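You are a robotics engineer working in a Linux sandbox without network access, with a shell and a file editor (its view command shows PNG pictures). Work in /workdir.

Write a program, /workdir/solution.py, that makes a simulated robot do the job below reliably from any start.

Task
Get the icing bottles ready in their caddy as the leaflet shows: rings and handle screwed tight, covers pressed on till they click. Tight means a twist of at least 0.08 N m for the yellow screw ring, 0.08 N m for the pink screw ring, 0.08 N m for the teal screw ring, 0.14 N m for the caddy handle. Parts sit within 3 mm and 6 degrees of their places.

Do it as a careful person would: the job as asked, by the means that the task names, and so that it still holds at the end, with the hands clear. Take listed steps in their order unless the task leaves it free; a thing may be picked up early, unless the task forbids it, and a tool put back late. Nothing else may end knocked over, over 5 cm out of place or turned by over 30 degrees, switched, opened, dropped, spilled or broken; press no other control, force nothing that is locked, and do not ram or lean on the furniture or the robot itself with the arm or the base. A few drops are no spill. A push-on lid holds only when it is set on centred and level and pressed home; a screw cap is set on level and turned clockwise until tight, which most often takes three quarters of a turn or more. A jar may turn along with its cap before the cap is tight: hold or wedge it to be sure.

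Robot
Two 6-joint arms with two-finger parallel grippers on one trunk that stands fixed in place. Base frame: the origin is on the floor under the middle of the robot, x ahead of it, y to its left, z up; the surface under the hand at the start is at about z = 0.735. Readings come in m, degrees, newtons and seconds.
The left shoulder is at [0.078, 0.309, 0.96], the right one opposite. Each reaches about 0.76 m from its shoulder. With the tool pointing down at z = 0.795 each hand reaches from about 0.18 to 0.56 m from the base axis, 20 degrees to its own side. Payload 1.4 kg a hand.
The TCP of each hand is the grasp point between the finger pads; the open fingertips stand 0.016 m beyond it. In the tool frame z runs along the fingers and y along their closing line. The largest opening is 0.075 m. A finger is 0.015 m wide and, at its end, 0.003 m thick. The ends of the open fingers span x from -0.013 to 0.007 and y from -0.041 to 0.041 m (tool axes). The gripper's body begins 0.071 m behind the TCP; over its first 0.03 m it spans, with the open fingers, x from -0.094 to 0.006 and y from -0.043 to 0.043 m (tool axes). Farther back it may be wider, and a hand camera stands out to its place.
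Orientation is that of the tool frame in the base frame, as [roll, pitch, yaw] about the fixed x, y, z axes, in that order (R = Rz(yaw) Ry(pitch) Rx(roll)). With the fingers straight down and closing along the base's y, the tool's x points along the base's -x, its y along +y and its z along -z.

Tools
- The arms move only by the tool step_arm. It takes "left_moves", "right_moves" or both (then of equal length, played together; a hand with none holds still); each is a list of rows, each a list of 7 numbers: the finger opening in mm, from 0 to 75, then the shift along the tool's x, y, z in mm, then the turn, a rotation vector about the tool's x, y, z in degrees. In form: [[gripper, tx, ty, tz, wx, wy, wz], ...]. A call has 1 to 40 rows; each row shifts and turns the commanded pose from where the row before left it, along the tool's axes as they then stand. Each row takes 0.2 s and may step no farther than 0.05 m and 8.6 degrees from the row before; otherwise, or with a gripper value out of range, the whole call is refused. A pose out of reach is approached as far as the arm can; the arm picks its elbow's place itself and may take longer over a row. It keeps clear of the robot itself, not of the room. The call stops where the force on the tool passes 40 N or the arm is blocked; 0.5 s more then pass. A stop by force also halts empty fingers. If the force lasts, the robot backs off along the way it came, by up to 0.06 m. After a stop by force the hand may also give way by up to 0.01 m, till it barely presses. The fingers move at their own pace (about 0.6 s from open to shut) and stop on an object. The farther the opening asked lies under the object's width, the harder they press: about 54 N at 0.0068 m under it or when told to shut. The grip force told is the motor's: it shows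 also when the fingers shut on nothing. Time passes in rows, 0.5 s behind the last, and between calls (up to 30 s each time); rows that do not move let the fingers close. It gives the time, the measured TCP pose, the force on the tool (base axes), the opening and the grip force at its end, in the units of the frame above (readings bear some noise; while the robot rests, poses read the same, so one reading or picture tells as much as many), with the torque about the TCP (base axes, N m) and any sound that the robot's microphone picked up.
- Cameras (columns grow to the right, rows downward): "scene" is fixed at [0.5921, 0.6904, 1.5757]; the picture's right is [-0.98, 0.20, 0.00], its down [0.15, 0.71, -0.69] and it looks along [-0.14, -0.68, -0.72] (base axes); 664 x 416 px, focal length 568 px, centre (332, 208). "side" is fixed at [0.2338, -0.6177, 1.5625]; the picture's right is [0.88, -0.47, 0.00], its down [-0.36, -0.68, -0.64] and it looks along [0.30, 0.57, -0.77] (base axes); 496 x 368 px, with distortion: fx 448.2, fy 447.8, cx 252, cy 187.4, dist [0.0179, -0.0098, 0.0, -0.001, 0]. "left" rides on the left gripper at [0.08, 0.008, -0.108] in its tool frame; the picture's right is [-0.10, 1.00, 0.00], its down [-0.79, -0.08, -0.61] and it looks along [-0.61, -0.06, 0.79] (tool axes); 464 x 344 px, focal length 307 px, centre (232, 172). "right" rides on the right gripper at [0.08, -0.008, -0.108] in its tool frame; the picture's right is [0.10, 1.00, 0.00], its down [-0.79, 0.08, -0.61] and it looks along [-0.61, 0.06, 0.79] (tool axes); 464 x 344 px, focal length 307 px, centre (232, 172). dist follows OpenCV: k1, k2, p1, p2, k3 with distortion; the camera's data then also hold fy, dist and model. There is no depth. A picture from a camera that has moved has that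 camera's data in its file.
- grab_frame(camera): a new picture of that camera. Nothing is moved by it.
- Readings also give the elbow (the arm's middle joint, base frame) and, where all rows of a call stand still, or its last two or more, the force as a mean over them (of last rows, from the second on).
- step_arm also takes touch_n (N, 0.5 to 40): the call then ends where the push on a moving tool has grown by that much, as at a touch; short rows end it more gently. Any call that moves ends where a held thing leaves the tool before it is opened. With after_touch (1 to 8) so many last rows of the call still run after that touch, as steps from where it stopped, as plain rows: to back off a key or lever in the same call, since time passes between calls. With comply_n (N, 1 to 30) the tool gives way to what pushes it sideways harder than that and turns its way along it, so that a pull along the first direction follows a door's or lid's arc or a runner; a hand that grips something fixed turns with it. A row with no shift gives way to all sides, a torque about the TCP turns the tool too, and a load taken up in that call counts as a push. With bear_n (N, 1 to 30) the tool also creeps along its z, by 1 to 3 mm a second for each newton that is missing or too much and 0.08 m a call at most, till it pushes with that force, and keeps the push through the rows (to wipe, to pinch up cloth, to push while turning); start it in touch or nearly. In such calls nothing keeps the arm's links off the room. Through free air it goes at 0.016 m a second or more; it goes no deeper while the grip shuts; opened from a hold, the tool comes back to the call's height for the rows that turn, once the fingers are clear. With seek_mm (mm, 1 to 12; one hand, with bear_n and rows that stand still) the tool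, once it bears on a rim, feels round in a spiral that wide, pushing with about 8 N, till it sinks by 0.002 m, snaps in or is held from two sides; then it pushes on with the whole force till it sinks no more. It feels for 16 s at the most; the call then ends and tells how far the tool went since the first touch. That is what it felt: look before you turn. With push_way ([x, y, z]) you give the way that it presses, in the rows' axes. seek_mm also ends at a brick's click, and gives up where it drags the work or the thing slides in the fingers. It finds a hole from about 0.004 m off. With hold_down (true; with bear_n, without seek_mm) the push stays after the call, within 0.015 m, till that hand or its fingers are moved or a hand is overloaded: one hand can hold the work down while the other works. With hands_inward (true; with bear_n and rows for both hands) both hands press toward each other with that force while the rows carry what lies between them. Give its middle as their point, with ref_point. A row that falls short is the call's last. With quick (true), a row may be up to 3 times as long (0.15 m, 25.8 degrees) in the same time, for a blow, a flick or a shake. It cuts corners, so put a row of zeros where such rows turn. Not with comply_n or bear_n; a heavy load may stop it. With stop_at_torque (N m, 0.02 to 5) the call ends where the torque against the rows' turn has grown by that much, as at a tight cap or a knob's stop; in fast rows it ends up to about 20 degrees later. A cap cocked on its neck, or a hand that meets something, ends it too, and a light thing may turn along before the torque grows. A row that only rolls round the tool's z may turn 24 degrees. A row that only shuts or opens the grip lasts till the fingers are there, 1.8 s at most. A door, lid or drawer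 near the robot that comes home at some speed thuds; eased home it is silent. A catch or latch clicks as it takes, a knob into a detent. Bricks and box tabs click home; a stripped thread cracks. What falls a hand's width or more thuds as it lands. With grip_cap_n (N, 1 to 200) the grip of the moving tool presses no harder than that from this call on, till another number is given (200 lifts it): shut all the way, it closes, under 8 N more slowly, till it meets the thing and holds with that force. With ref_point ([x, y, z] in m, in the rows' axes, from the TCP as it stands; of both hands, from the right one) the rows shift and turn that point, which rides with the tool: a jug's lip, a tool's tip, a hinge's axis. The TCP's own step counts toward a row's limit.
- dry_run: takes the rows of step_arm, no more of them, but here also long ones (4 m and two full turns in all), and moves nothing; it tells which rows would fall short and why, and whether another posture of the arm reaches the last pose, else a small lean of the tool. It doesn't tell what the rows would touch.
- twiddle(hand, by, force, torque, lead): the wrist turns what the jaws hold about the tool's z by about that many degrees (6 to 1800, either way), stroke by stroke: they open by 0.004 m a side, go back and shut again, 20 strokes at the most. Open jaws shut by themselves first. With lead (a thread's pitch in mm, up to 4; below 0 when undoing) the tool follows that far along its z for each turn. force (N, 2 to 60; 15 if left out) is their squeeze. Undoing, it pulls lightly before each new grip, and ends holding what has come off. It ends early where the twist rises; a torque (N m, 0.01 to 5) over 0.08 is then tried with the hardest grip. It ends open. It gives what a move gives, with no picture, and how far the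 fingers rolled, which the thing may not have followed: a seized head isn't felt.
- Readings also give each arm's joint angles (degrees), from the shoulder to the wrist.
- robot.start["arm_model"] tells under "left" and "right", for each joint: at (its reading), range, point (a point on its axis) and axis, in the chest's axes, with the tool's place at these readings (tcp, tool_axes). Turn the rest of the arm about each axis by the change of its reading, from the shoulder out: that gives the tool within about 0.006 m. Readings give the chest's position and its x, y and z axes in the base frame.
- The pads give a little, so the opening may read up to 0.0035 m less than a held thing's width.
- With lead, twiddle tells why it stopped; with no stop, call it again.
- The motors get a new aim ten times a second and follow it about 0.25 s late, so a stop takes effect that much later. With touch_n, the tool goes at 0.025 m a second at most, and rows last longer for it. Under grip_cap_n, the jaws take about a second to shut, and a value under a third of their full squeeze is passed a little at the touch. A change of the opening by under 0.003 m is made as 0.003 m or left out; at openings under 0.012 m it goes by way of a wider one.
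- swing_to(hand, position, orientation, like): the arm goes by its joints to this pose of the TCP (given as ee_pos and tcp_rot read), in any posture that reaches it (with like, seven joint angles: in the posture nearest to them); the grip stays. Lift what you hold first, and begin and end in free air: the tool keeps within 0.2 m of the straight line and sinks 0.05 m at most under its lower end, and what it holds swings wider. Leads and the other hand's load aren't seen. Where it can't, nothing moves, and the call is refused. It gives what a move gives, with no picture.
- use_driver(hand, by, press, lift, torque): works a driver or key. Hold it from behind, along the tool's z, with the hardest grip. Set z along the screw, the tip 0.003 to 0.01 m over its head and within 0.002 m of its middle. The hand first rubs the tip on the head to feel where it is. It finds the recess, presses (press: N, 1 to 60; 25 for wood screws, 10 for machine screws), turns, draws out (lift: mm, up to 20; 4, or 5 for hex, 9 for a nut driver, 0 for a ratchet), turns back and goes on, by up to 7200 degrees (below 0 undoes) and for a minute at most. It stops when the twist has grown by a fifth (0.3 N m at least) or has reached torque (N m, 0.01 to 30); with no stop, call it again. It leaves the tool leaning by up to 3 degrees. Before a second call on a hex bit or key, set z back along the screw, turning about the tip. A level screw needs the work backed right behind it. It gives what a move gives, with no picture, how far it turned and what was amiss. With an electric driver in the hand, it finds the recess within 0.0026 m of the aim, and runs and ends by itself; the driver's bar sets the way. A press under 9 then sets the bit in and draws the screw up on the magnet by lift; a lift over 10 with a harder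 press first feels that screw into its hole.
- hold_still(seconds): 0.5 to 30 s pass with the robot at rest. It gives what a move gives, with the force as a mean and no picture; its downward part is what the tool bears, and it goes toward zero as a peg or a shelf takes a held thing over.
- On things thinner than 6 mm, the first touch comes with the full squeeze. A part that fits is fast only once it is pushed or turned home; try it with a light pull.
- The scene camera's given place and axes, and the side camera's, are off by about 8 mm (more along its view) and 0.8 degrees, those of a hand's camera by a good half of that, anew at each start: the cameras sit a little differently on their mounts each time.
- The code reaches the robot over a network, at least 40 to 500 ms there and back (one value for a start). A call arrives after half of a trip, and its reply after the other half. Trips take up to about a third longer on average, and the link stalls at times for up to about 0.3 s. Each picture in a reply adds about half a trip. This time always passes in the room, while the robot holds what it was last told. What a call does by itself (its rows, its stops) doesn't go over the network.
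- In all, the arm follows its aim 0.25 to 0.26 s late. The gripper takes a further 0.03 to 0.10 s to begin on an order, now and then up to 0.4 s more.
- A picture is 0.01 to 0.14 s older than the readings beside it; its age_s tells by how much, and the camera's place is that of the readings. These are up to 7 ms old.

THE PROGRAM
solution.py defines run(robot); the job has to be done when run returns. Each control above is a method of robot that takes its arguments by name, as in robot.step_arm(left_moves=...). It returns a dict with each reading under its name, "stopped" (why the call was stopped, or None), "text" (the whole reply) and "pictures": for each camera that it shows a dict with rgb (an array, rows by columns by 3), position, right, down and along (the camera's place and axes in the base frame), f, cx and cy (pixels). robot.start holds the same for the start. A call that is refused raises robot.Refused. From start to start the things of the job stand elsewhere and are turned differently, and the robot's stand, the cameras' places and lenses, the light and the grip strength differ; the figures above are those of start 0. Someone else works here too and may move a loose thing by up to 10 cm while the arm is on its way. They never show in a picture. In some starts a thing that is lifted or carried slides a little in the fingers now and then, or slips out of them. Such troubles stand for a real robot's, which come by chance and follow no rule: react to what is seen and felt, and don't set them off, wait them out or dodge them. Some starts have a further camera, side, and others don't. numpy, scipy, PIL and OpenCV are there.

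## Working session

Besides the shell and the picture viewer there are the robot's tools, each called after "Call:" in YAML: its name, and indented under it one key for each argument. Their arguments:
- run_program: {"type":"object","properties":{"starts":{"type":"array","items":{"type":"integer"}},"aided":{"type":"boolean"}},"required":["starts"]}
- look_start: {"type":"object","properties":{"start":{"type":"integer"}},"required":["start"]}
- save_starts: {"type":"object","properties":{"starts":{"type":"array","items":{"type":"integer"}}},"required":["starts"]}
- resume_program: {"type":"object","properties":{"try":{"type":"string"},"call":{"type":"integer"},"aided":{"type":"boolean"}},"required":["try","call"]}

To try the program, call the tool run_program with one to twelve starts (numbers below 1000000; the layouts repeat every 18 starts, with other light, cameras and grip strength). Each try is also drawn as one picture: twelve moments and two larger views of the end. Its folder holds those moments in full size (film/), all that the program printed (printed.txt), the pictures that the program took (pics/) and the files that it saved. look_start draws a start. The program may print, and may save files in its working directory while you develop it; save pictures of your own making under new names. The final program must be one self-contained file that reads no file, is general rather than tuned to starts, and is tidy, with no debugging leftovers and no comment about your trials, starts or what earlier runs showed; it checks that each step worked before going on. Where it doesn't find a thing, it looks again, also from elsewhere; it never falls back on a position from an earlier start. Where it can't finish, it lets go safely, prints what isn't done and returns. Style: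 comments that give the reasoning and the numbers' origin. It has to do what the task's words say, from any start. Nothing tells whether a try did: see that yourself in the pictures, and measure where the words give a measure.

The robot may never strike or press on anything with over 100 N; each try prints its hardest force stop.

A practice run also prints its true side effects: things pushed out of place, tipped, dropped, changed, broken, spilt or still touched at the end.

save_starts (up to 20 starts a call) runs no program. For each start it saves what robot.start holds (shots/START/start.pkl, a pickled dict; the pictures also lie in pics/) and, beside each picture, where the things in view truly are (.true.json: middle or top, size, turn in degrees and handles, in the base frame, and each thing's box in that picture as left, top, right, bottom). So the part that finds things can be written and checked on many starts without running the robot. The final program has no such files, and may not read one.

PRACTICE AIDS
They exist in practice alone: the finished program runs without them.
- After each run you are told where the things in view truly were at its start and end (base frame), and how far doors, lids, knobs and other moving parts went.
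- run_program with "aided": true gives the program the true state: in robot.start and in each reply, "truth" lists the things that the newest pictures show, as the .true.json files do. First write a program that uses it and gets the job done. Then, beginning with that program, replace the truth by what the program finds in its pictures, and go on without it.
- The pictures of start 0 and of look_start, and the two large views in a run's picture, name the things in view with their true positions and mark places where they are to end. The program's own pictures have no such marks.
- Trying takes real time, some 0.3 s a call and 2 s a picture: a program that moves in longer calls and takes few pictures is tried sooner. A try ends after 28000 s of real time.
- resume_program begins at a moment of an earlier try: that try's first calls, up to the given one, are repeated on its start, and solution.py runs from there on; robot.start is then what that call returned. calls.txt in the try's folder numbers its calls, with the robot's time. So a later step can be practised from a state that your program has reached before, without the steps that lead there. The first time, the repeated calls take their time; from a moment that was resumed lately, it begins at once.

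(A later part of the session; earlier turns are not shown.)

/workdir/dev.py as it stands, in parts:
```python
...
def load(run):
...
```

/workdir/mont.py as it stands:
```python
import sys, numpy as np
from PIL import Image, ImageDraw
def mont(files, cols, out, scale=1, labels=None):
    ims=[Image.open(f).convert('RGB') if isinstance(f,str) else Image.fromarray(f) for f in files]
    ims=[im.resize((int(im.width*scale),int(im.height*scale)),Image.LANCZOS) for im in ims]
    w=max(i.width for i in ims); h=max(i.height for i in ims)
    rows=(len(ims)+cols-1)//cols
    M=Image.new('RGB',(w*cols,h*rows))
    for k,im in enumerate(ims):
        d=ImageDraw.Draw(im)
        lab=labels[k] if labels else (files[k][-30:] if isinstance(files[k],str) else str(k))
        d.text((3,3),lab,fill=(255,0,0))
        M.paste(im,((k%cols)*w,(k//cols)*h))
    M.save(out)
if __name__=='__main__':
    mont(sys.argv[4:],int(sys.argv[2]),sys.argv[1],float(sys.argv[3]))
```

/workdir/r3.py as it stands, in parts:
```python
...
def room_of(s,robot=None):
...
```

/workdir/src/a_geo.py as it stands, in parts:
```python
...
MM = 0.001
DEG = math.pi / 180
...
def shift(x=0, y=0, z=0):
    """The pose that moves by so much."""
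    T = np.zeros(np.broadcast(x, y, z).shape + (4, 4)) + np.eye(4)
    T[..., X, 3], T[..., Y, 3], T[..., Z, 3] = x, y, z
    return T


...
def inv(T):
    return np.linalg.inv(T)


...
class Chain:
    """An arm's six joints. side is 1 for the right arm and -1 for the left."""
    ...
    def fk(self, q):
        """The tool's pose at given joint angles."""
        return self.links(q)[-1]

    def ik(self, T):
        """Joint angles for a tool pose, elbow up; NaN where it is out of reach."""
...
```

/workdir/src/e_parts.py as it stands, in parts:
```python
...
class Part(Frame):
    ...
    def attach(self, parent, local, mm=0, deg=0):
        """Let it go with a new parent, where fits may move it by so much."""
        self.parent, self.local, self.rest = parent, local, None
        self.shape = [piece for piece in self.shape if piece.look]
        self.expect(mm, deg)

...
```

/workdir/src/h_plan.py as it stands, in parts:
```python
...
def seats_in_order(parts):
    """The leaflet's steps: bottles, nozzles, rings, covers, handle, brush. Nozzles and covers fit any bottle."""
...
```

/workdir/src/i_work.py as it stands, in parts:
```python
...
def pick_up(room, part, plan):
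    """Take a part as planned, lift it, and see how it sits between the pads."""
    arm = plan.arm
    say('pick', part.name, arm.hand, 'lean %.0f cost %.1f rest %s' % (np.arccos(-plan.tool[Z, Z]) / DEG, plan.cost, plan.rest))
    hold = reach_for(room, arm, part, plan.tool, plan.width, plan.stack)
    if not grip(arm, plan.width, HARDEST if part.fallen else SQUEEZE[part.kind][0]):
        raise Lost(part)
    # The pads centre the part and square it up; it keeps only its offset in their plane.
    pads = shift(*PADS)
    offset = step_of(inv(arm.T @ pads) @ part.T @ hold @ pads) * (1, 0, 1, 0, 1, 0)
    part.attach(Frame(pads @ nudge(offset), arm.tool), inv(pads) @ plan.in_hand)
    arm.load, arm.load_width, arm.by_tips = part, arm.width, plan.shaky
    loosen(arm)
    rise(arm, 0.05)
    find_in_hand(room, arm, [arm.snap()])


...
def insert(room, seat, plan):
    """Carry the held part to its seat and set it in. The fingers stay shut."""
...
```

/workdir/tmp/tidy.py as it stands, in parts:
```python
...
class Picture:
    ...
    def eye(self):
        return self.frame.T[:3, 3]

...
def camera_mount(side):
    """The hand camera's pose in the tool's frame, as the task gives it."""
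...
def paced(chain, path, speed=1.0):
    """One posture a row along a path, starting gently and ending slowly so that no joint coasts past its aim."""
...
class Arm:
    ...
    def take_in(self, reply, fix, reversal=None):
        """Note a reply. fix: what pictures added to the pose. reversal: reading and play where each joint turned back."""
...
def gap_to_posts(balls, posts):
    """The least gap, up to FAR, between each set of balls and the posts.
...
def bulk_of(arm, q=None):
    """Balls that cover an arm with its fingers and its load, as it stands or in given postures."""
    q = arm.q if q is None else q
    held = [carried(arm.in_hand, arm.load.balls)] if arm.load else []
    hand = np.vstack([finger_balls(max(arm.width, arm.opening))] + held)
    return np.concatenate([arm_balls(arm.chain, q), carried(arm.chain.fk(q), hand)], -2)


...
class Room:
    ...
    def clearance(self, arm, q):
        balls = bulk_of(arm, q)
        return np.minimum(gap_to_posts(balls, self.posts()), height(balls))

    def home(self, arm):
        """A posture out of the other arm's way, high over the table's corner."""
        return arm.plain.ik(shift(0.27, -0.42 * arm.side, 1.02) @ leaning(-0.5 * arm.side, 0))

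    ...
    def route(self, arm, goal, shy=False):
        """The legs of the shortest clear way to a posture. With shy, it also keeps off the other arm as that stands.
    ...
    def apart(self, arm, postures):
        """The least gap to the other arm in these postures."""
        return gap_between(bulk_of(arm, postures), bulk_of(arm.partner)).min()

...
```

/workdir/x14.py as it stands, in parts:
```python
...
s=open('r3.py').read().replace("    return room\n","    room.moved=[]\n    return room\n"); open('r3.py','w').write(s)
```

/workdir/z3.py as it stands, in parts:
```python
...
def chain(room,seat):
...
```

View /workdir/tmp/m.png

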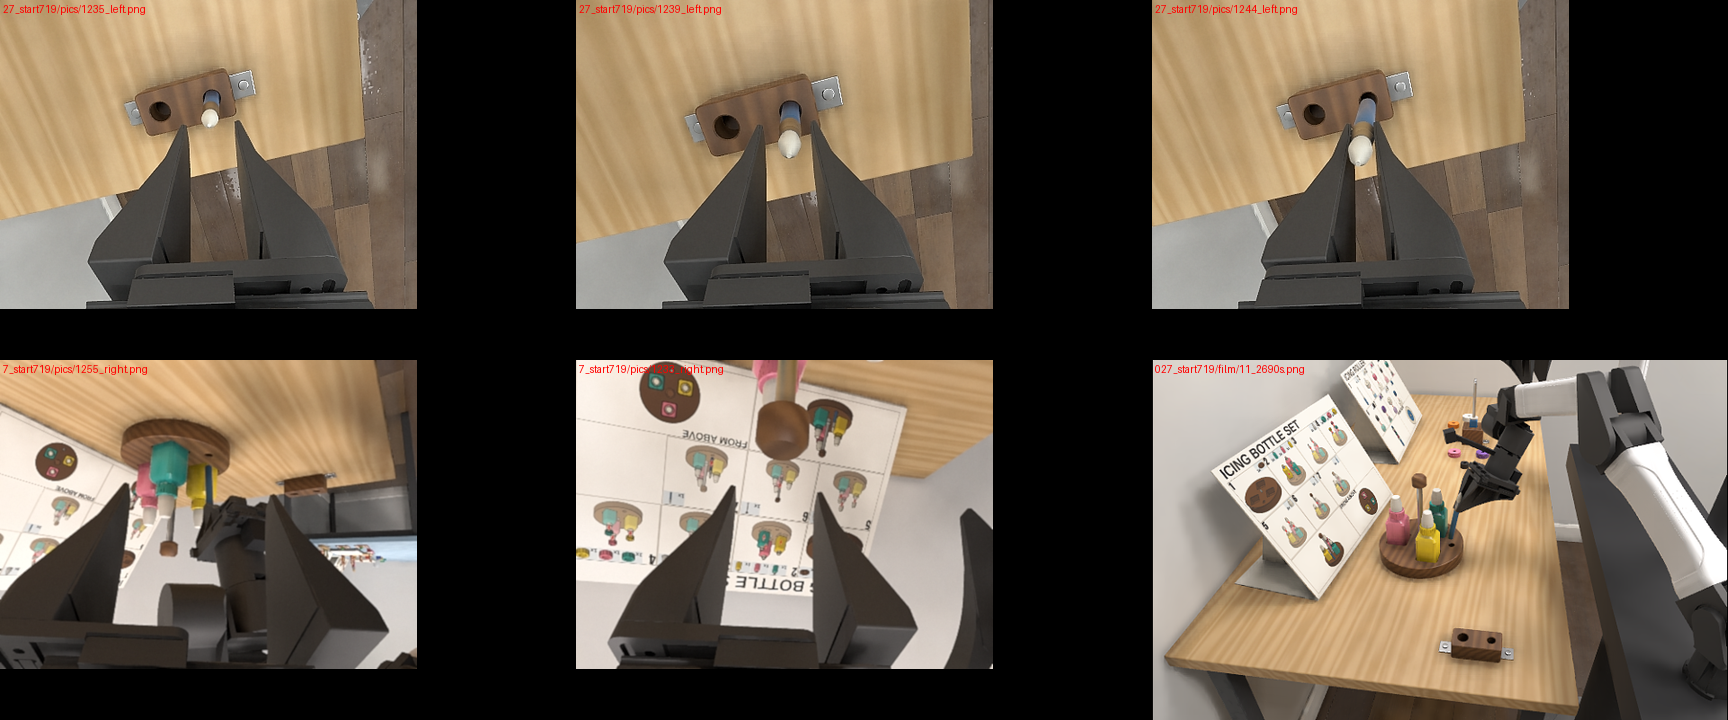

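```bash
cd /workdir && cat > tmp/g1.py <<'E'
import pickle,glob,re,collections
seen=collections.Counter(); ex={}
for f in sorted(glob.glob('/workdir/runs/*/log.pkl')):
    h=open(f,'rb'); prev=None
    while True:
        try: n,a,r=pickle.load(h)
        except Exception: break
        if isinstance(r,dict) and 'text' in r and ('out of reach' in r['text'] or 'short' in r['text']):
            l=[x for x in r['text'].split('\n') if 'reach' in x or 'short' in x]
            k=re.sub(r'[-\d.]+','#',' '.join(l))[:300]; seen[k]+=1
            rows=len(a.get('left_moves',a.get('right_moves',[])))
            ex.setdefault(k,[]).append((f.split('/')[-2],r.get('n'),list(a),rows,round(r['time_s']-prev,1) if prev else None,l))
        if isinstance(r,dict) and 'time_s' in r: prev=r['time_s']
for k,c in seen.most_common(): print(c,ex[k][:2])
E
python3 tmp/g1.py | cut -c1-1500
```

```text
81 [('006_start0', 260, ['right_moves'], 3, 0.8, ["right hand out of reach, approached as far as the arm can: row 1 (row 1: the arm would meet the robot's body; short by 0.014 m and 3.0 degrees)"]), ('006_start0', 261, ['right_moves'], 4, 0.7, ["right hand out of reach, approached as far as the arm can: row 1 (row 1: the arm would meet the robot's body; short by 0.04 m and 8.0 degrees)"])]
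32 [('006_start0', 132, ['left_moves'], 5, 0.8, ["left hand out of reach, approached as far as the arm can: row 1 (row 1: the arm would meet the robot's body; short by 0.016 m and 3.0 degrees)"]), ('006_start0', 134, ['left_moves'], 7, 0.8, ["left hand out of reach, approached as far as the arm can: row 1 (row 1: the arm would meet the robot's body; short by 0.014 m and 4.0 degrees)"])]
3 [('012_start3', 322, ['right_moves'], 25, 4.8, ['right hand out of reach, approached as far as the arm can: row 19 (row 19: the arm would meet the other arm; short by 0.019 m and 7.0 degrees)']), ('019_start107', 1092, ['right_moves'], 14, 2.9, ['right hand out of reach, approached as far as the arm can: row 7 (row 7: the arm would meet the other arm; short by 0.031 m and 5.0 degrees)'])]
2 [('006_start0', 266, ['right_moves'], 28, 5.2, ['right hand out of reach, approached as far as the arm can: row 23 (row 23: joint 4 at its end (1 is at the shoulder); short by 0.006 m and 2.0 degrees)']), ('006_start12', 227, ['right_moves'], 25, 5.0, ['right hand out of reach, approached as far as the arm can: row 21 (row 21: joint 4 at its end (1 is at the shoulder); short by 0.017 m and 3.0 degrees)'])]
2 [('012_start0', 110, ['left_moves'], 21, 33.8, ['left hand out of reach, approached as far as the arm can: row 16 (row 16: the arm would meet the other arm; short by 0.021 m and 3.0 degrees)']), ('012_start3', 161, ['left_moves'], 4, 1.0, ['left hand out of reach, approached as far as the arm can: row 1 (row 1: the arm would meet the other arm; short by 0.013 m and 1.0 degrees)'])]
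1 [('009_start0', 100, ['right_moves'], 4, 0.8, ["right hand out of reach, approached as far as the arm can: row 1 (row 1: the arm can't take that pose from this posture; short by 0.004 m and 0.0 degrees)"])]
1 [('015_start13', 485, ['left_moves'], 23, 6.3, ['left hand out of reach, approached as far as the arm can: row 15 (row 15: joint 6 at its end (1 is at the shoulder); short by 0.009 m and 2.0 degrees)'])]
```

View /workdir/runs/027_start718/film.png

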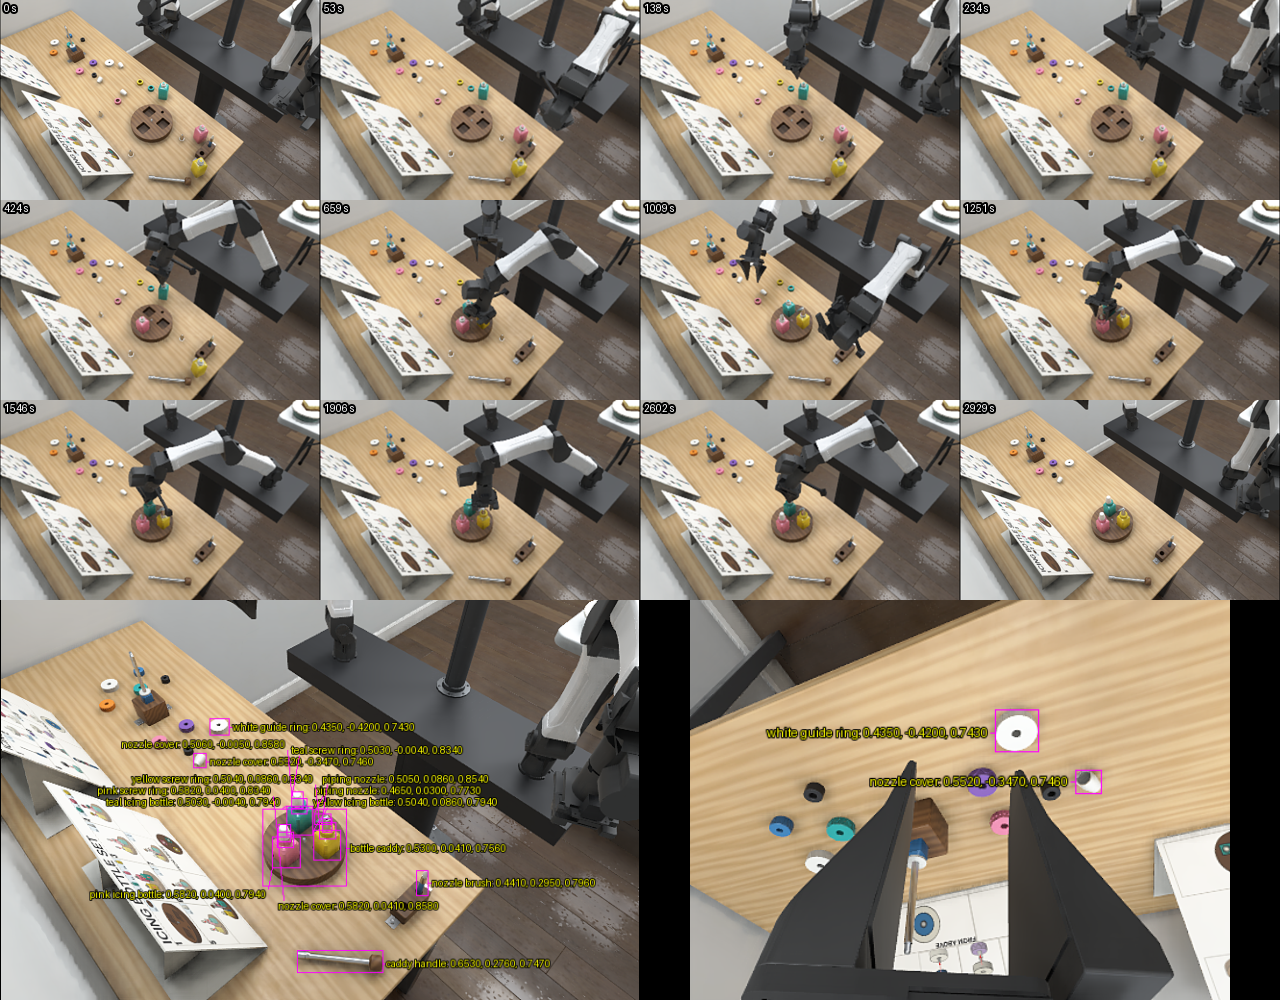

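```bash
cd /workdir && P=runs/027_start718/pics; ls $P | grep png | sort -n | tr '\n' ' ' | sed 's/\.png//g; s/_left/L/g; s/_right/R/g'; echo; python3 - <<'E'
import re
L=[l.split() for l in open('/workdir/runs/027_start718/calls.txt') if l[0].isdigit()]
import os
P=sorted([f for f in os.listdir('/workdir/runs/027_start718/pics') if f.endswith('png') and not f.startswith('000')],key=lambda f:int(f.split('_')[0]))
G=[l for l in L if l[-1]=='grab_frame']
print(len(P),len(G)); print(' '.join('%s:%s@%s'%(p.split('.')[0],g[0],g[1].split('.')[0]) for p,g in zip(P,G) if 700<float(g[1])<1700))
print([l for l in L if l[-1]=='swing_to'])
E
```

```text
000L 000R 000_scene 000_side 005L 007L 012L 015L 020L 022L 026L 028L 033L 036L 039L 042L 045L 048L 055L 059R 061R 065R 067R 071R 073R 077R 079R 091R 093R 097R 101R 103R 107L 109L 115L 118L 120L 123L 127L 133R 135R 140R 143R 150R 156R 165R 169L 171L 173L 179L 188R 190R 191L 193R 196R 197L 203R 205R 206L 212R 213L 220L 222L 224L 229L 238R 240R 241L 243R 247R 248L 250R 252R 253L 259R 263R 264L 267R 268L 274L 276L 278L 283L 288L 291L 293L 295L 298L 300L 302L 308L 317R 320R 322L 324R 328R 329L 334R 339R 340L 343R 344L 350L 352L 354L 360L 366R 369R 370L 373R 375R 376L 383R 386R 387L 390R 391L 396L 398L 400L 405L 414R 418R 419L 421R 423R 424L 435R 437R 438L 441R 442L 452R 454R 456R 461R 468L 472L 473R 475L 477L 478R 486L 489L 490R 493L 494R 499R 501R 503R 508R 515L 516R 518L 519R 523L 524R 535L 537L 539L 647R 648L 654L 656L 658L 663L 672R 673L 675R 676L 680R 681L 691L 693L 695L 777R 778L 785L 787L 789L 794L 801R 802L 804R 805L 809R 810L 820L 823L 825L 896R 897L 900R 902R 904R 910R 919L 920R 922L 923R 928L 929R 934L 935R 941R 943R 945R 950R 956L 957R 959L 960R 964L 965R 978L 980L 982L 1000L 1002L 1004L 1023L 1025L 1027L 1045L 1047L 1049L 1067L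 1069L 1071L 1091L 1093L 1095L 1116L 1118L 1120L 1143R 1145R 1147R 1165R 1167R 1169R 1189L 1191L 1193L 
240 240
360_left:315@704 366_right:321@723 369_right:324@729 370_left:325@730 373_right:327@734 375_right:329@738 376_left:330@739 383_right:337@758 386_right:340@764 387_left:341@765 390_right:344@771 391_left:345@772 396_left:349@782 398_left:351@785 400_left:353@787 405_left:358@797 414_right:366@822 418_right:370@831 419_left:371@831 421_right:373@835 423_right:375@841 424_left:376@842 435_right:386@872 437_right:388@876 438_left:389@877 441_right:392@884 442_left:393@884 452_right:402@911 454_right:404@913 456_right:406@916 461_right:411@927 468_left:418@950 472_left:421@956 473_right:422@957 475_left:424@960 477_left:426@965 478_right:427@965 486_left:435@988 489_left:438@993 490_right:439@994 493_left:442@1001 494_right:443@1001 499_right:447@1012 501_right:449@1015 503_right:451@1018 508_right:456@1028 515_left:463@1047 516_right:464@1048 518_left:466@1051 519_right:467@1052 523_left:471@1061 524_right:472@1061 535_left:482@1094 537_left:484@1097 539_left:486@1100 647_right:589@1424 648_left:590@1425 654_left:596@1443 656_left:598@1446 658_left:600@1449 663_left:605@1460 672_right:613@1481 673_left:614@1482 675_right:616@1486 676_left:617@1487 680_right:621@1496 681_left:622@1497 691_left:632@1525 693_left:634@1528 695_left:636@1531
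[['1', '1.3', 's', 'swing_to'], ['39', '67.4', 's', 'swing_to'], ['245', '553.3', 's', 'swing_to'], ['272', '611.8', 's', 'swing_to'], ['926', '2414.7', 's', 'swing_to'], ['948', '2466.4', 's', 'swing_to'], ['970', '2518.0', 's', 'swing_to'], ['992', '2569.4', 's', 'swing_to'], ['1015', '2623.3', 's', 'swing_to'], ['1040', '2682.7', 's', 'swing_to'], ['1064', '2741.0', 's', 'swing_to'], ['1068', '2753.2', 's', 'swing_to'], ['1088', '2802.1', 's', 'swing_to'], ['1109', '2849.5', 's', 'swing_to'], ['1113', '2861.7', 's', 'swing_to'], ['1135', '2915.0', 's', 'swing_to'], ['1139', '2927.2', 's', 'swing_to']]
```

```bash
cd /workdir && cat > tmp/mm.py <<'E'
import sys; sys.path.insert(0,'/workdir')
from mont import *
run,cols,scale=sys.argv[1],int(sys.argv[2]),float(sys.argv[3])
F=['/workdir/runs/%s/pics/%03d_%s.png'%(run,int(a[:-1]),{'L':'left','R':'right'}[a[-1]]) for a in sys.argv[4:]]
mont([np.array(Image.open(f).convert('RGB'))[::-1,::-1].copy() for f in F],cols,'/workdir/tmp/m.png',scale,sys.argv[4:])
E
python3 tmp/mm.py 027_start718 5 0.68 405L 414R 418R 419L 421R 423R 424L 435R 437R 438L 441R 442L 461R 468L 472L 473R 477L 478R 486L 489L 490R 493L 494R 515L 516R
```

```text
(no output)
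```

View /workdir/tmp/m.png

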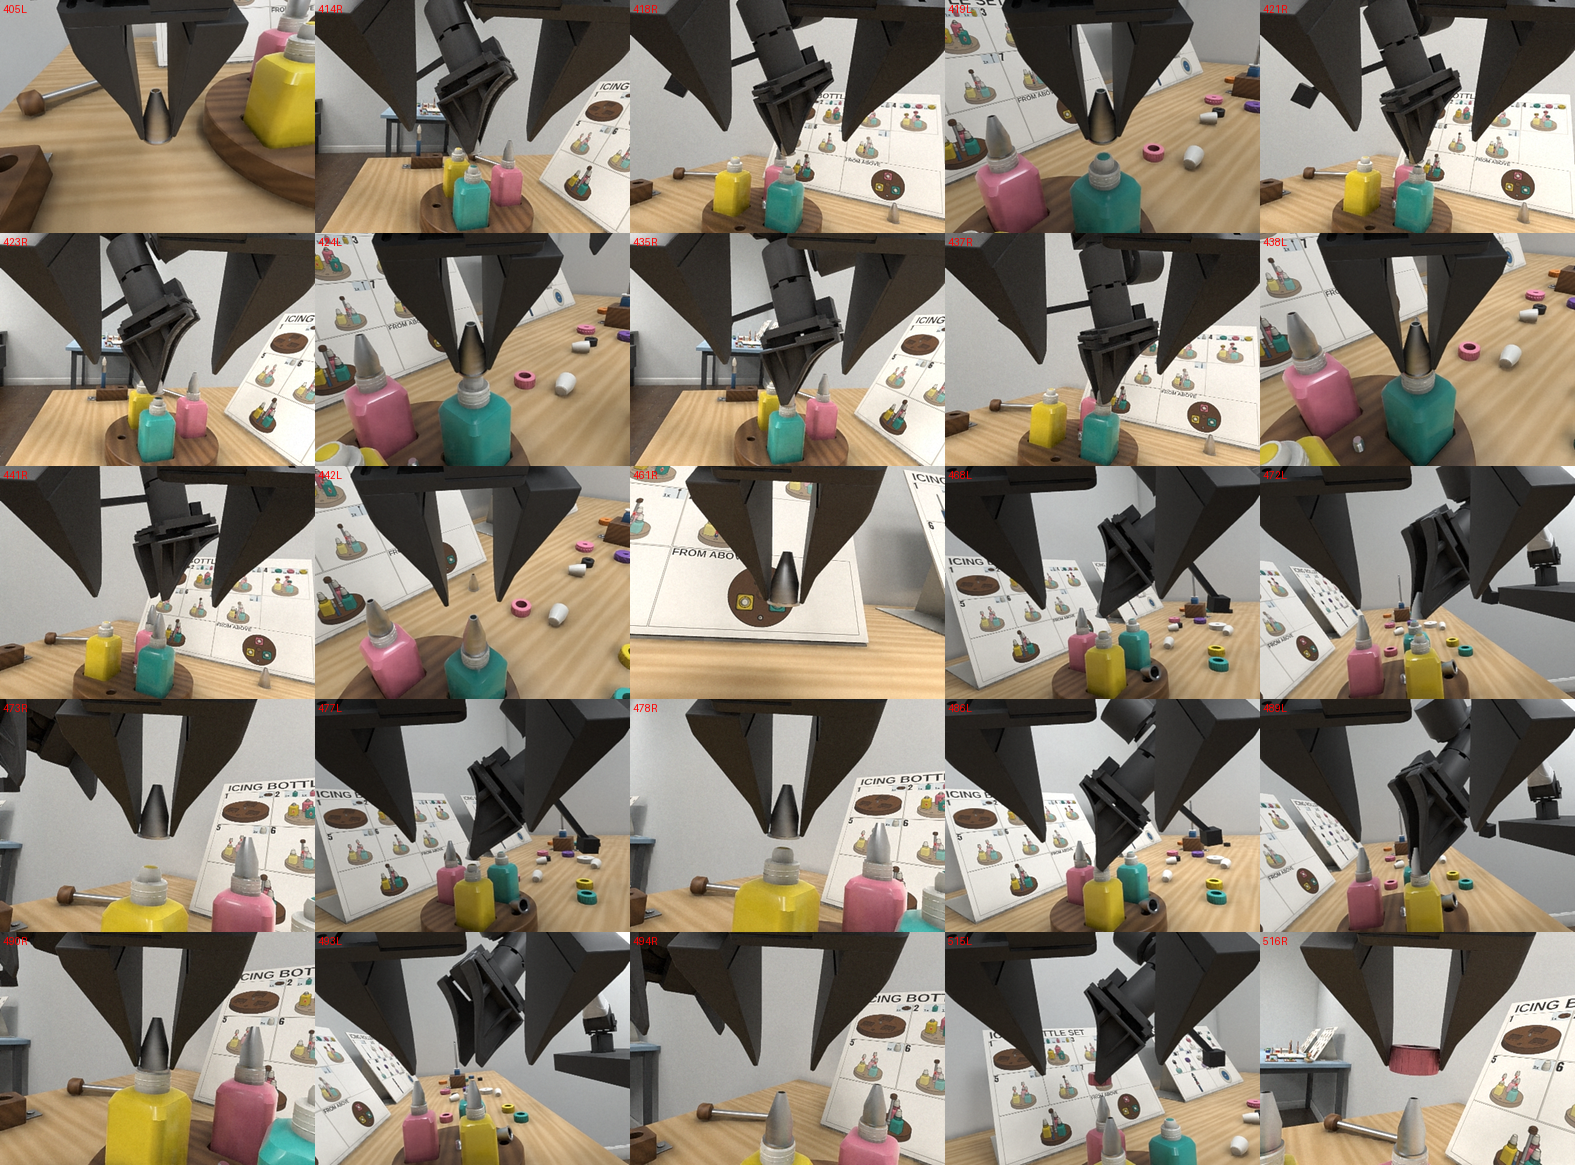

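```bash
cd /workdir && sed -n '390,424p' runs/027_start718/calls.txt | tr '\n' ';'; echo; cat r3.py; cat fake.py | head -80; cat src/e_parts.py
```

```text
390 880.2 s step_arm;391 883.1 s step_arm;392 884.0 s grab_frame;393 884.6 s grab_frame;394 888.4 s step_arm;395 894.5 s step_arm;396 896.9 s step_arm;397 901.8 s step_arm;398 906.1 s step_arm;399 907.5 s hold_still;400 909.0 s hold_still;401 910.5 s hold_still;402 911.0 s grab_frame;403 913.1 s step_arm;404 913.6 s grab_frame;405 916.3 s step_arm;406 916.7 s grab_frame;407 919.4 s step_arm;408 921.7 s step_arm;409 924.2 s step_arm;410 927.0 s step_arm;411 927.4 s grab_frame;412 933.0 s step_arm;413 938.5 s step_arm;414 941.2 s step_arm;415 942.8 s hold_still;416 944.3 s step_arm;417 950.4 s step_arm;418 950.8 s grab_frame;419 954.8 s step_arm;420 956.1 s hold_still;421 956.6 s grab_frame;422 957.1 s grab_frame;423 960.4 s step_arm;424 960.8 s grab_frame;
from r2 import *
import time
def room_of(s,robot=None):
    fs=sorted(glob.glob(f'/workdir/runs/*_start{s}/ck00_*'))
    if fs: room=undump(fs[-1],robot)
    else:
        room,pics=undump(f'/workdir/runs/011_start{s}/survey.pkl',robot); room.doubts=[]; map_table(room,pics); room.margin=0.025
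    room.parts=[Part(p.kind,p.colour).lay(p.parent.local,p.rest) for p in room.parts]
    for a,b in zip(room.arms,room.arms[::-1]): a.partner=b; a.by_tips=False; a.goal=None; a.bad_goals=[]; a.sure=True
    room.moved=[]
    return room
def virtual(room):
    out=[]
    for seat in seats_in_order(room.parts):
        p=seat.part; s=p.kind[:2]+':'; t=time.time()
        try:
            for k in range(4):
                P=Plan(room,p,seat); a=P.arm; lean=lambda T:np.arccos(-T[2,2])/DEG
                if k==0: s+='%.1f '%P.cost
                s+='%s%.0f'%(a.hand[0],lean(P.tool))+('w%.0f'%(P.width/MM) if p.kind in('handle',) or P.width>0.03 and p.kind=='cover' else ''); a.load=p; a.by_tips=P.shaky; s+="!"*bool(P.shaky); a.width=P.width; p.attach(Frame(shift(*PADS),Frame(P.tool)),inv(P.tool@shift(*PADS))@p.T)
                P=Plan(room,p,seat); a.load=None; s+='>%.0f'%lean(P.tool)
                if P.rest is None: break
                s+='s%d '%P.rest; p.lay(P.then@inv(RESTS[p.kind][P.rest][0]),P.rest)
        except Trouble as e: s+='FAIL'
        for a in room.arms: a.load=None
        p.attach(seat,np.eye(4)); out.append(s+(' (%.0fs)'%(time.time()-t) if time.time()-t>15 else ''))
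    return out
if __name__=='__main__':
  for s in sys.argv[1:]:
    print(s,' | '.join(virtual(room_of(s))[3:]),flush=True)
"""a crude stand-in for the robot, to catch coding errors"""
from dev import *
class Fake:
    class Refused(Exception): pass
    def __init__(s,G,start,room=None):
        s.G=G; s.start=pickle.load(open(f'/workdir/shots/{start}/start.pkl','rb'))
        s.r=dict(s.start); s.r.update(stopped=None,text=''); s.cmd={}; s.t=0; s.n=0; s.ch={'left':G['Chain'](-1),'right':G['Chain'](1)}; s.last=s.r
        for h in s.ch:
            T=G['shift'](*s.r[h+'_ee_pos']); T[:3,:3]=G['Rotation'].from_euler('xyz',s.r[h+'_tcp_rot'],degrees=True).as_matrix(); s.cmd[h]=T
        s.q={h:s.ch[h].ik(T) for h,T in s.cmd.items()}
    def adopt(s,room):
        for a in room.arms: s.cmd[a.hand]=a.command; s.q[a.hand]=a.read; s.upd(a.hand); a.robot=s; s.r[a.hand+'_width']=a.width
    def note(s,*a): pass
    def upd(s,h):
        G=s.G; t=G['weight_torques'](s.ch[h],s.q[h]); c=s.ch[h].ik(s.cmd[h])-G['BAND_MIDDLE'][0]-G['BAND_MIDDLE'][1]*t; assert np.isfinite(c).all(); B=(G['BAND'][0]+G['BAND'][1]*np.abs(t))*1.08
        s.q[h]=np.clip(s.q[h],c-B,c+B); T=s.ch[h].fk(s.q[h]); s.r[h+'_ee_pos']=T[:3,3]; s.r[h+'_tcp_rot']=G['Rotation'].from_matrix(T[:3,:3]).as_euler('xyz',degrees=True)
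    def step_arm(s,**k):
        s.n+=1
        for h in s.cmd:
            for row in k.get(h+'_moves',[]):
                row=np.array(row); assert np.linalg.norm(row[1:4])<=50 and np.linalg.norm(row[4:])<=8.6,row
                s.cmd[h]=s.cmd[h]@s.G['nudge'](np.r_[row[1:4]/1000,np.radians(row[4:])]); s.upd(h); s.r[h+'_width']=row[0]/1000; s.t+=0.2
        s.t+=0.7; s.r['time_s']=s.t; return dict(s.r)
    def swing_to(s,hand,position,orientation,like=None):
        T=s.G['shift'](*position); T[:3,:3]=s.G['Rotation'].from_euler('xyz',orientation,degrees=True).as_matrix(); s.cmd[hand]=T; s.upd(hand); return dict(s.r)
    def hold_still(s,seconds): s.t+=0.7; return dict(s.r)
    def grab_frame(s,camera): return dict(s.start)
if __name__=='__main__':
    G=lib('spy'); import time; globals().update({k:v for k,v in G.items() if not k.startswith('__')})
    t=time.time(); f=Fake(G,0); room=Room(f)
    for a in room.arms: a.swing(a.read)
    cells=cells_in((0.2, -0.5), (0.79, 0.51), 0.03); fp=[]
    pics=look_over(room,cells,18,finger_pictures=fp); print(f.n,f.t,time.time()-t,len(fp))
    n=sum((in_sight(p,cells,p.hiders)&(norm(cells-p.eye)<0.48)&((p.eye[2]-TABLE_Z)/norm(cells-p.eye)>0.55)).astype(int) for p in pics)
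    for r in n.reshape(20,-1)[::-1]: print(''.join(str(min(k,9)) for k in r[::-1]))
    for a in room.arms: look_round(room,a,np.array([0.5,0.03,0.75]))
    print(f.n,f.t,time.time()-t)
    a=room.arms[1]; room.margin=0.0; room.travel(a,a.chain.ik(shift(0.5,0,0.95)@leaning(0.6,0.6))); Gl=shift(0.002,0.001,-0.005)@a.T; pt=np.array([0,0,0.02]); n=f.n
    print(a.line_up(Gl,pt,0.3*MM),f.n-n,a.drop(Gl,pt),(apply(Gl,pt)-apply(a.T,pt))/MM)
# ---------------------------------------------------------------- the parts

# Sizes (mm) come from outlines fitted to close pictures. Each part's z runs along its axis, from the face it sits on.
# The leaflet's view from above gives the pockets' colours, with the brush's hole toward -y.
POCKETS = {"pink": (0, 52), "yellow": (-45.03, -26), "teal": (45.03, -26)}
BRUSH_HOLE = (0, -68)
# The caddy is a disc on 3 mm feet; its pockets are 22 mm deep.
CADDY_TOP, POCKET_FLOOR = 30, 8


def shape_of(kind, colour):
    """The pieces that make up a part."""
    if kind == "caddy":
        return ([Piece(lathe([(94, 3), (94, CADDY_TOP)], 72), "brown"),
                 Piece(lathe([(6.4, CADDY_TOP - 0.3)], 20, BRUSH_HOLE), "dark", UP),
                 Piece(lathe([(3.7, CADDY_TOP), (3.7, 41), (3, 42)], 12), "any")]
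                + [Piece(octagons([(22.8, 3.3, CADDY_TOP - 0.3)], at), "any", UP) for at in POCKETS.values()])
    if kind == "bottle":
        return [Piece(octagons([(21, 4.5, 0), (21.9, 4.5, 1), (21.9, 4.5, 73.5), (19.5, 5, 77.5), (14, 4, 81)]), colour),
                Piece(lathe([(11.9, 81), (11.9, 93.8)], 24), "white"),
                Piece(lathe([(7.6, 92.5), (7.3, 99), (6.4, 102)], 20), "any")]
    if kind == "nozzle":
        return [Piece(lathe([(10.85, 0), (10.85, 0.8)], 24), "any"),
                Piece(lathe([(9.1, 0.3), (9, 14), (5.95, 24.5), (2.4, 33.7)], 24), "any")]
    if kind == "ring":
        return [Piece(lathe([(16.2, 0), (16.2, 15.5), (15.6, 16)], 28), colour), Piece(lathe([(9.45, 16)], 20), "any", UP),
                Piece(lathe([(13, 0)], 20), "any", -UP)]
    if kind == "cover":
        return [Piece(lathe([(12.15, 0), (12.15, 13.6), (8.6, 29.4), (6.5, 31)], 24), "white"),
                Piece(lathe([(10, 0)], 20), "dark", -UP)]
    if kind == "handle":
        return [Piece(lathe([(7.95, 0), (7.95, 19.5), (5.95, 24)], 16), "any"),
                Piece(lathe([(5.95, 5), (5.95, 150)], 16), "any"),
                Piece(lathe([(9.6, 138.6), (14.9, 143.4), (14.9, 157), (10.7, 163)], 20), "brown")]
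    return [Piece(lathe([(5.8, 0), (5.8, 67.4)], 16), "blue"), Piece(lathe([(5.7, 66.5), (5.7, 87.5)], 16), "any"),
            Piece(lathe([(4.8, 86.5), (5.6, 95), (3.2, 105), (1, 110.5)], 16), "any")]


def lying(height, tilt):
    """A rest with the middle of the foot so high (mm) and the axis so far from upright (deg)."""
    return shift(0, 0, height * MM) @ turn(Y, tilt * DEG)


# The ways each kind can rest on the table, the usual one first, with the turn about the vertical after which it looks the same.
STANDING = np.eye(4)
RESTS = {
    "caddy": [(STANDING, 360)],
    "bottle": [(STANDING, 90), (lying(22, 90), 360)],
    "nozzle": [(STANDING, 0), (lying(10.7, 98.5), 360)],
    "ring": [(STANDING, 0), (lying(16, 180), 0), (lying(16.2, 90), 360)],
    "cover": [(lying(12.06, 97), 360), (STANDING, 0)],
    "handle": [(lying(7.95, 87.2), 360)],
    "brush": [(shift(0, 0, 5 * MM), 0), (lying(5.8, 90), 360)],
}


def marks_of(kind, colour):
    """Points on a part and what a picture shows there. The first group's patch of colour is what betrays the part."""
    marks = {
        "caddy": [("brown", lathe([(88, CADDY_TOP), (88, 7)], 10)), ("edge", lathe([(6.4, CADDY_TOP)], 6, BRUSH_HOLE)),
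                  ("edge", [(x + a, y + b, CADDY_TOP) for x, y in POCKETS.values() for s in (-22.8, 22.8) for t in (-14, 0, 14)
                            for a, b in ((s, t), (t, s))])],
        "bottle": [(colour, octagons([(19.5, 4, 3), (19.5, 4, 70)])), ("white", lathe([(9, 90)], 4))],
        "nozzle": [("grey", lathe([(10, 0.8)], 10)), ("spot", [(0, 0, 33.5)])],
        "ring": [(colour, lathe([(14, 2), (14, 14)], 8))],
        "cover": [("white", lathe([(9.8, 4), (9.8, 13), (6, 28)], 6))],
        "handle": [("brown", lathe([(11.5, 143), (11.5, 157)], 6)), ("grey", lathe([(3, z) for z in range(4, 135, 16)], 2))],
        "brush": [("blue", lathe([(3, 36), (3, 50), (3, 63)], 4)), ("grey", lathe([(2, 75), (2, 95)], 3))],
    }[kind]
    return [(look, np.array(points, float) * MM) for look, points in marks]


# What each kind weighs (N), from how far it pulls the arm down.
WEIGHTS = {"bottle": 2.0, "handle": 0.8}


class Part(Frame):
    """One thing of the job. Its parent is a spot on the table, the tool that holds it or the seat it sits in.

    rest is the number of its rest while it is on the table. fresh tells that it has only just been found.
    """

    def __init__(self, kind, colour=None):
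        super().__init__(np.eye(4), None, shape_of(kind, colour))
        self.kind, self.colour, self.marks = kind, colour, marks_of(kind, colour)
        self.name, self.weight, self.rest = f"{colour} {kind}" if colour else kind, WEIGHTS.get(kind, 0), None
        self.fresh = False
        # Each solid piece as a cylinder about the axis: its lower end, upper end and radius.
        self.spans = np.array([(piece.corners[:, Z].min(), piece.corners[:, Z].max(), norm(piece.corners[:, :2]).max())
                               for piece in self.shape if piece.planes is not None])
        self.length, self.width = self.spans[:, 1].max(), 2 * self.spans[:, 2].max()
        self.balls = np.array([(0, 0, z, radius) for low, high, radius in self.spans
                               for z in np.linspace(low, high, 2 * math.ceil((high - low) / radius / 2) + 1)[1::2]])

    @property
    def middle(self):
        return apply(self.T, UP * self.length / 2)

    @property
    def fallen(self):
        """Whether it is a bottle on its side."""
        return self.kind == "bottle" and self.rest == 1

    @property
    def posts(self):
        T, posts = self.T, []
        for low, high, radius in self.spans:
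            a, b = apply(T, UP * low), apply(T, UP * high)
            inset = (b - a) * min(0.5, radius / (high - low) / 2)
            posts.append((*(a + inset)[:2], *(b - inset)[:2], radius, max(a[Z], b[Z]) + radius * norm(T[:2, Z])))
        return posts

    def attach(self, parent, local, mm=0, deg=0):
        """Let it go with a new parent, where fits may move it by so much."""
        self.parent, self.local, self.rest = parent, local, None
        self.shape = [piece for piece in self.shape if piece.look]
        self.expect(mm, deg)

    def shade(self):
        """Near the hand white turns grey or black and shiny blue turns grey, so from now on any edge counts."""
        for piece in self.shape:
            piece.look = "any" if piece.look in ("white", "blue") else piece.look

    def lay(self, spot, rest, mm=4.0):
        """Let it rest at a spot on the table, where fits may slide it and, unless it is round, turn it."""
        local, period = RESTS[self.kind][rest]
        self.attach(Frame(spot, mm=(mm, mm, 0.3), deg=(0, 0, 2 * mm * (period > 0))), local)
        self.rest = rest
        if self.kind == "brush" and rest == 0:
            # The brush's stand hides its lowest 31 mm.
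            self.shape.append(Piece(lathe([(18, -5), (18, 31)], 8), None))
        return self
```

```bash
cd /workdir && cat > q1.py <<'E'
from r3 import *
import json
def q_of(run,pic):
    n,h=int(pic[:-1]),{'L':'left','R':'right'}[pic[-1]]; side={'left':-1,'right':1}[h]
    d=json.load(open('/workdir/runs/%s/pics/%03d_%s.json'%(run,n,h))); C=shift(*d['position']); C[:3,:3]=Rotation.from_matrix(np.column_stack([d['right'],d['down'],d['along']])).as_matrix()
    T=C@inv(camera_mount(side)); return Chain(side).ik(T),T
def put(arm,q,width=None):
    T=arm.plain.fk(q); r={arm.hand+'_width':arm.width if width is None else width,arm.hand+'_ee_pos':T[:3,3],arm.hand+'_tcp_rot':Rotation.from_matrix(T[:3,:3]).as_euler('xyz',degrees=True)}
    arm.take_in(r,np.eye(4)); arm.opening=arm.width
if __name__=='__main__':
    run='027_start718'
    for p in '441R 442L 452R 456R 461R 468L 472L 473R 477L 478R'.split():
        q,T=q_of(run,p); print(p,q/DEG,T[:3,3]/MM,'lean %.0f'%(np.arccos(-T[2,2])/DEG))
    print(glob.glob('/workdir/runs/*_start16/ck00*'),glob.glob('/workdir/runs/*_start*/ck00*')[:0])
    room=room_of(16); seats=seats_in_order(room.parts); print([ (s.part.name,s.part.middle/MM) for s in seats[:6]])
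    for s in seats[:5]: s.part.attach(s,np.eye(4))
    noz=seats[4].part; print(noz.middle/MM)
    L,R=room.arms
    put(L,q_of(run,'442L')[0],0.032); put(R,q_of(run,'441R')[0],0.075)
    def show(tag,arm,legs):
        for leg in legs:
            b=bulk_of(arm,leg); g=gap_to_posts(b,noz.posts); print(tag,len(leg),'rows',len(paced(arm.chain,leg,0.6 if arm.load else 1)),'gap to nozzle %.0f'%(g.min()/MM),'clear %.0f'%(room.clearance(arm,leg).min()/MM), arm.chain.fk(leg[-1])[:3,3]/MM)
    show('L home',L,room.route(L,room.home(L)))
    g=q_of(run,'452R')[0]; legs=room.route(R,g); print('apart',room.apart(R,np.vstack(legs))); show('R pick',R,legs)
    put(R,q_of(run,'461R')[0],0.017); legs=room.route(R,q_of(run,'473R')[0]); print('apart',room.apart(R,np.vstack(legs))); show('R carry',R,legs)
    put(R,q_of(run,'473R')[0],0.017); put(L,room.home(L),0.075); show('L look',L,room.route(L,q_of(run,'468L')[0],True))
E
python3 q1.py
```

```text
441R [ 43.8  -1.5 134.0   3.0 109.1  17.6] [355.8 -74.7 905.5] lean 48
442L [34.0 60.7 29.0 70.5 87.7 -1.0] [500.2  -4.1 909.8] lean 20
452R [ 17.1  67.3  53.0  21.0 111.1  21.1] [ 666.0 -160.8  781.4] lean 43
456R [ 17.1  70.9  53.1  15.6 111.2  21.1] [ 672.6 -159.2  753.7] lean 45
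461R [ 16.6  66.8  52.2  21.0 111.2  21.1] [ 672.5 -165.2  791.5] lean 44
468L [  0.8  -4.8 134.4   9.7  52.4 -32.8] [399.4 212.8 922.0] lean 53
472L [ -3.7  42.6  67.7  72.7  37.2 -92.9] [506.4 222.6 916.5] lean 53
473R [ 42.3  40.0  91.0  -3.4 100.1   8.3] [502.0  71.2 866.6] lean 53
477L [  0.6  -4.5 134.3   9.8  51.9 -33.3] [399.6 212.9 921.3] lean 53
478R [42.3 41.3 91.4 -4.5 99.8  7.8] [500.7  71.4 854.7] lean 53
['/workdir/runs/018_start16/ck00_126.pkl'] []
[('pink bottle', array([429.4, 235.7, 786.0])), ('teal bottle', array([379.3, -42.2, 785.8])), ('yellow bottle', array([547.0, 326.2, 785.8])), ('nozzle', array([486.1, 183.1, 751.8])), ('nozzle', array([692.8,  88.6, 751.9])), ('nozzle', array([ 672.5, -160.1,  751.9]))]
[505.9  -6.5 853.5]
L home 3 rows 5 gap to nozzle 22 clear 22 [494.4   1.4 926.9]
L home 35 rows 24 gap to nozzle 42 clear 42 [ 268.8  417.6 1023.8]
apart -0.038581413960072114
R pick 4 rows 5 gap to nozzle 50 clear 34 [344.3 -64.7 947.9]
R pick 55 rows 18 gap to nozzle 50 clear 25 [ 659.7 -157.0  939.6]
R pick 15 rows 13 gap to nozzle 50 clear 21 [ 664.6 -155.9  803.0]
apart -0.07136859081848271
R carry 17 rows 14 gap to nozzle 50 clear 18 [ 651.7 -163.4  961.3]
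R carry 31 rows 15 gap to nozzle 50 clear 33 [493.3  80.7 967.0]
R carry 9 rows 8 gap to nozzle 50 clear 31 [493.3  80.7 889.0]
L look 41 rows 17 gap to nozzle 50 clear 50 [402.4 213.5 923.6]
```

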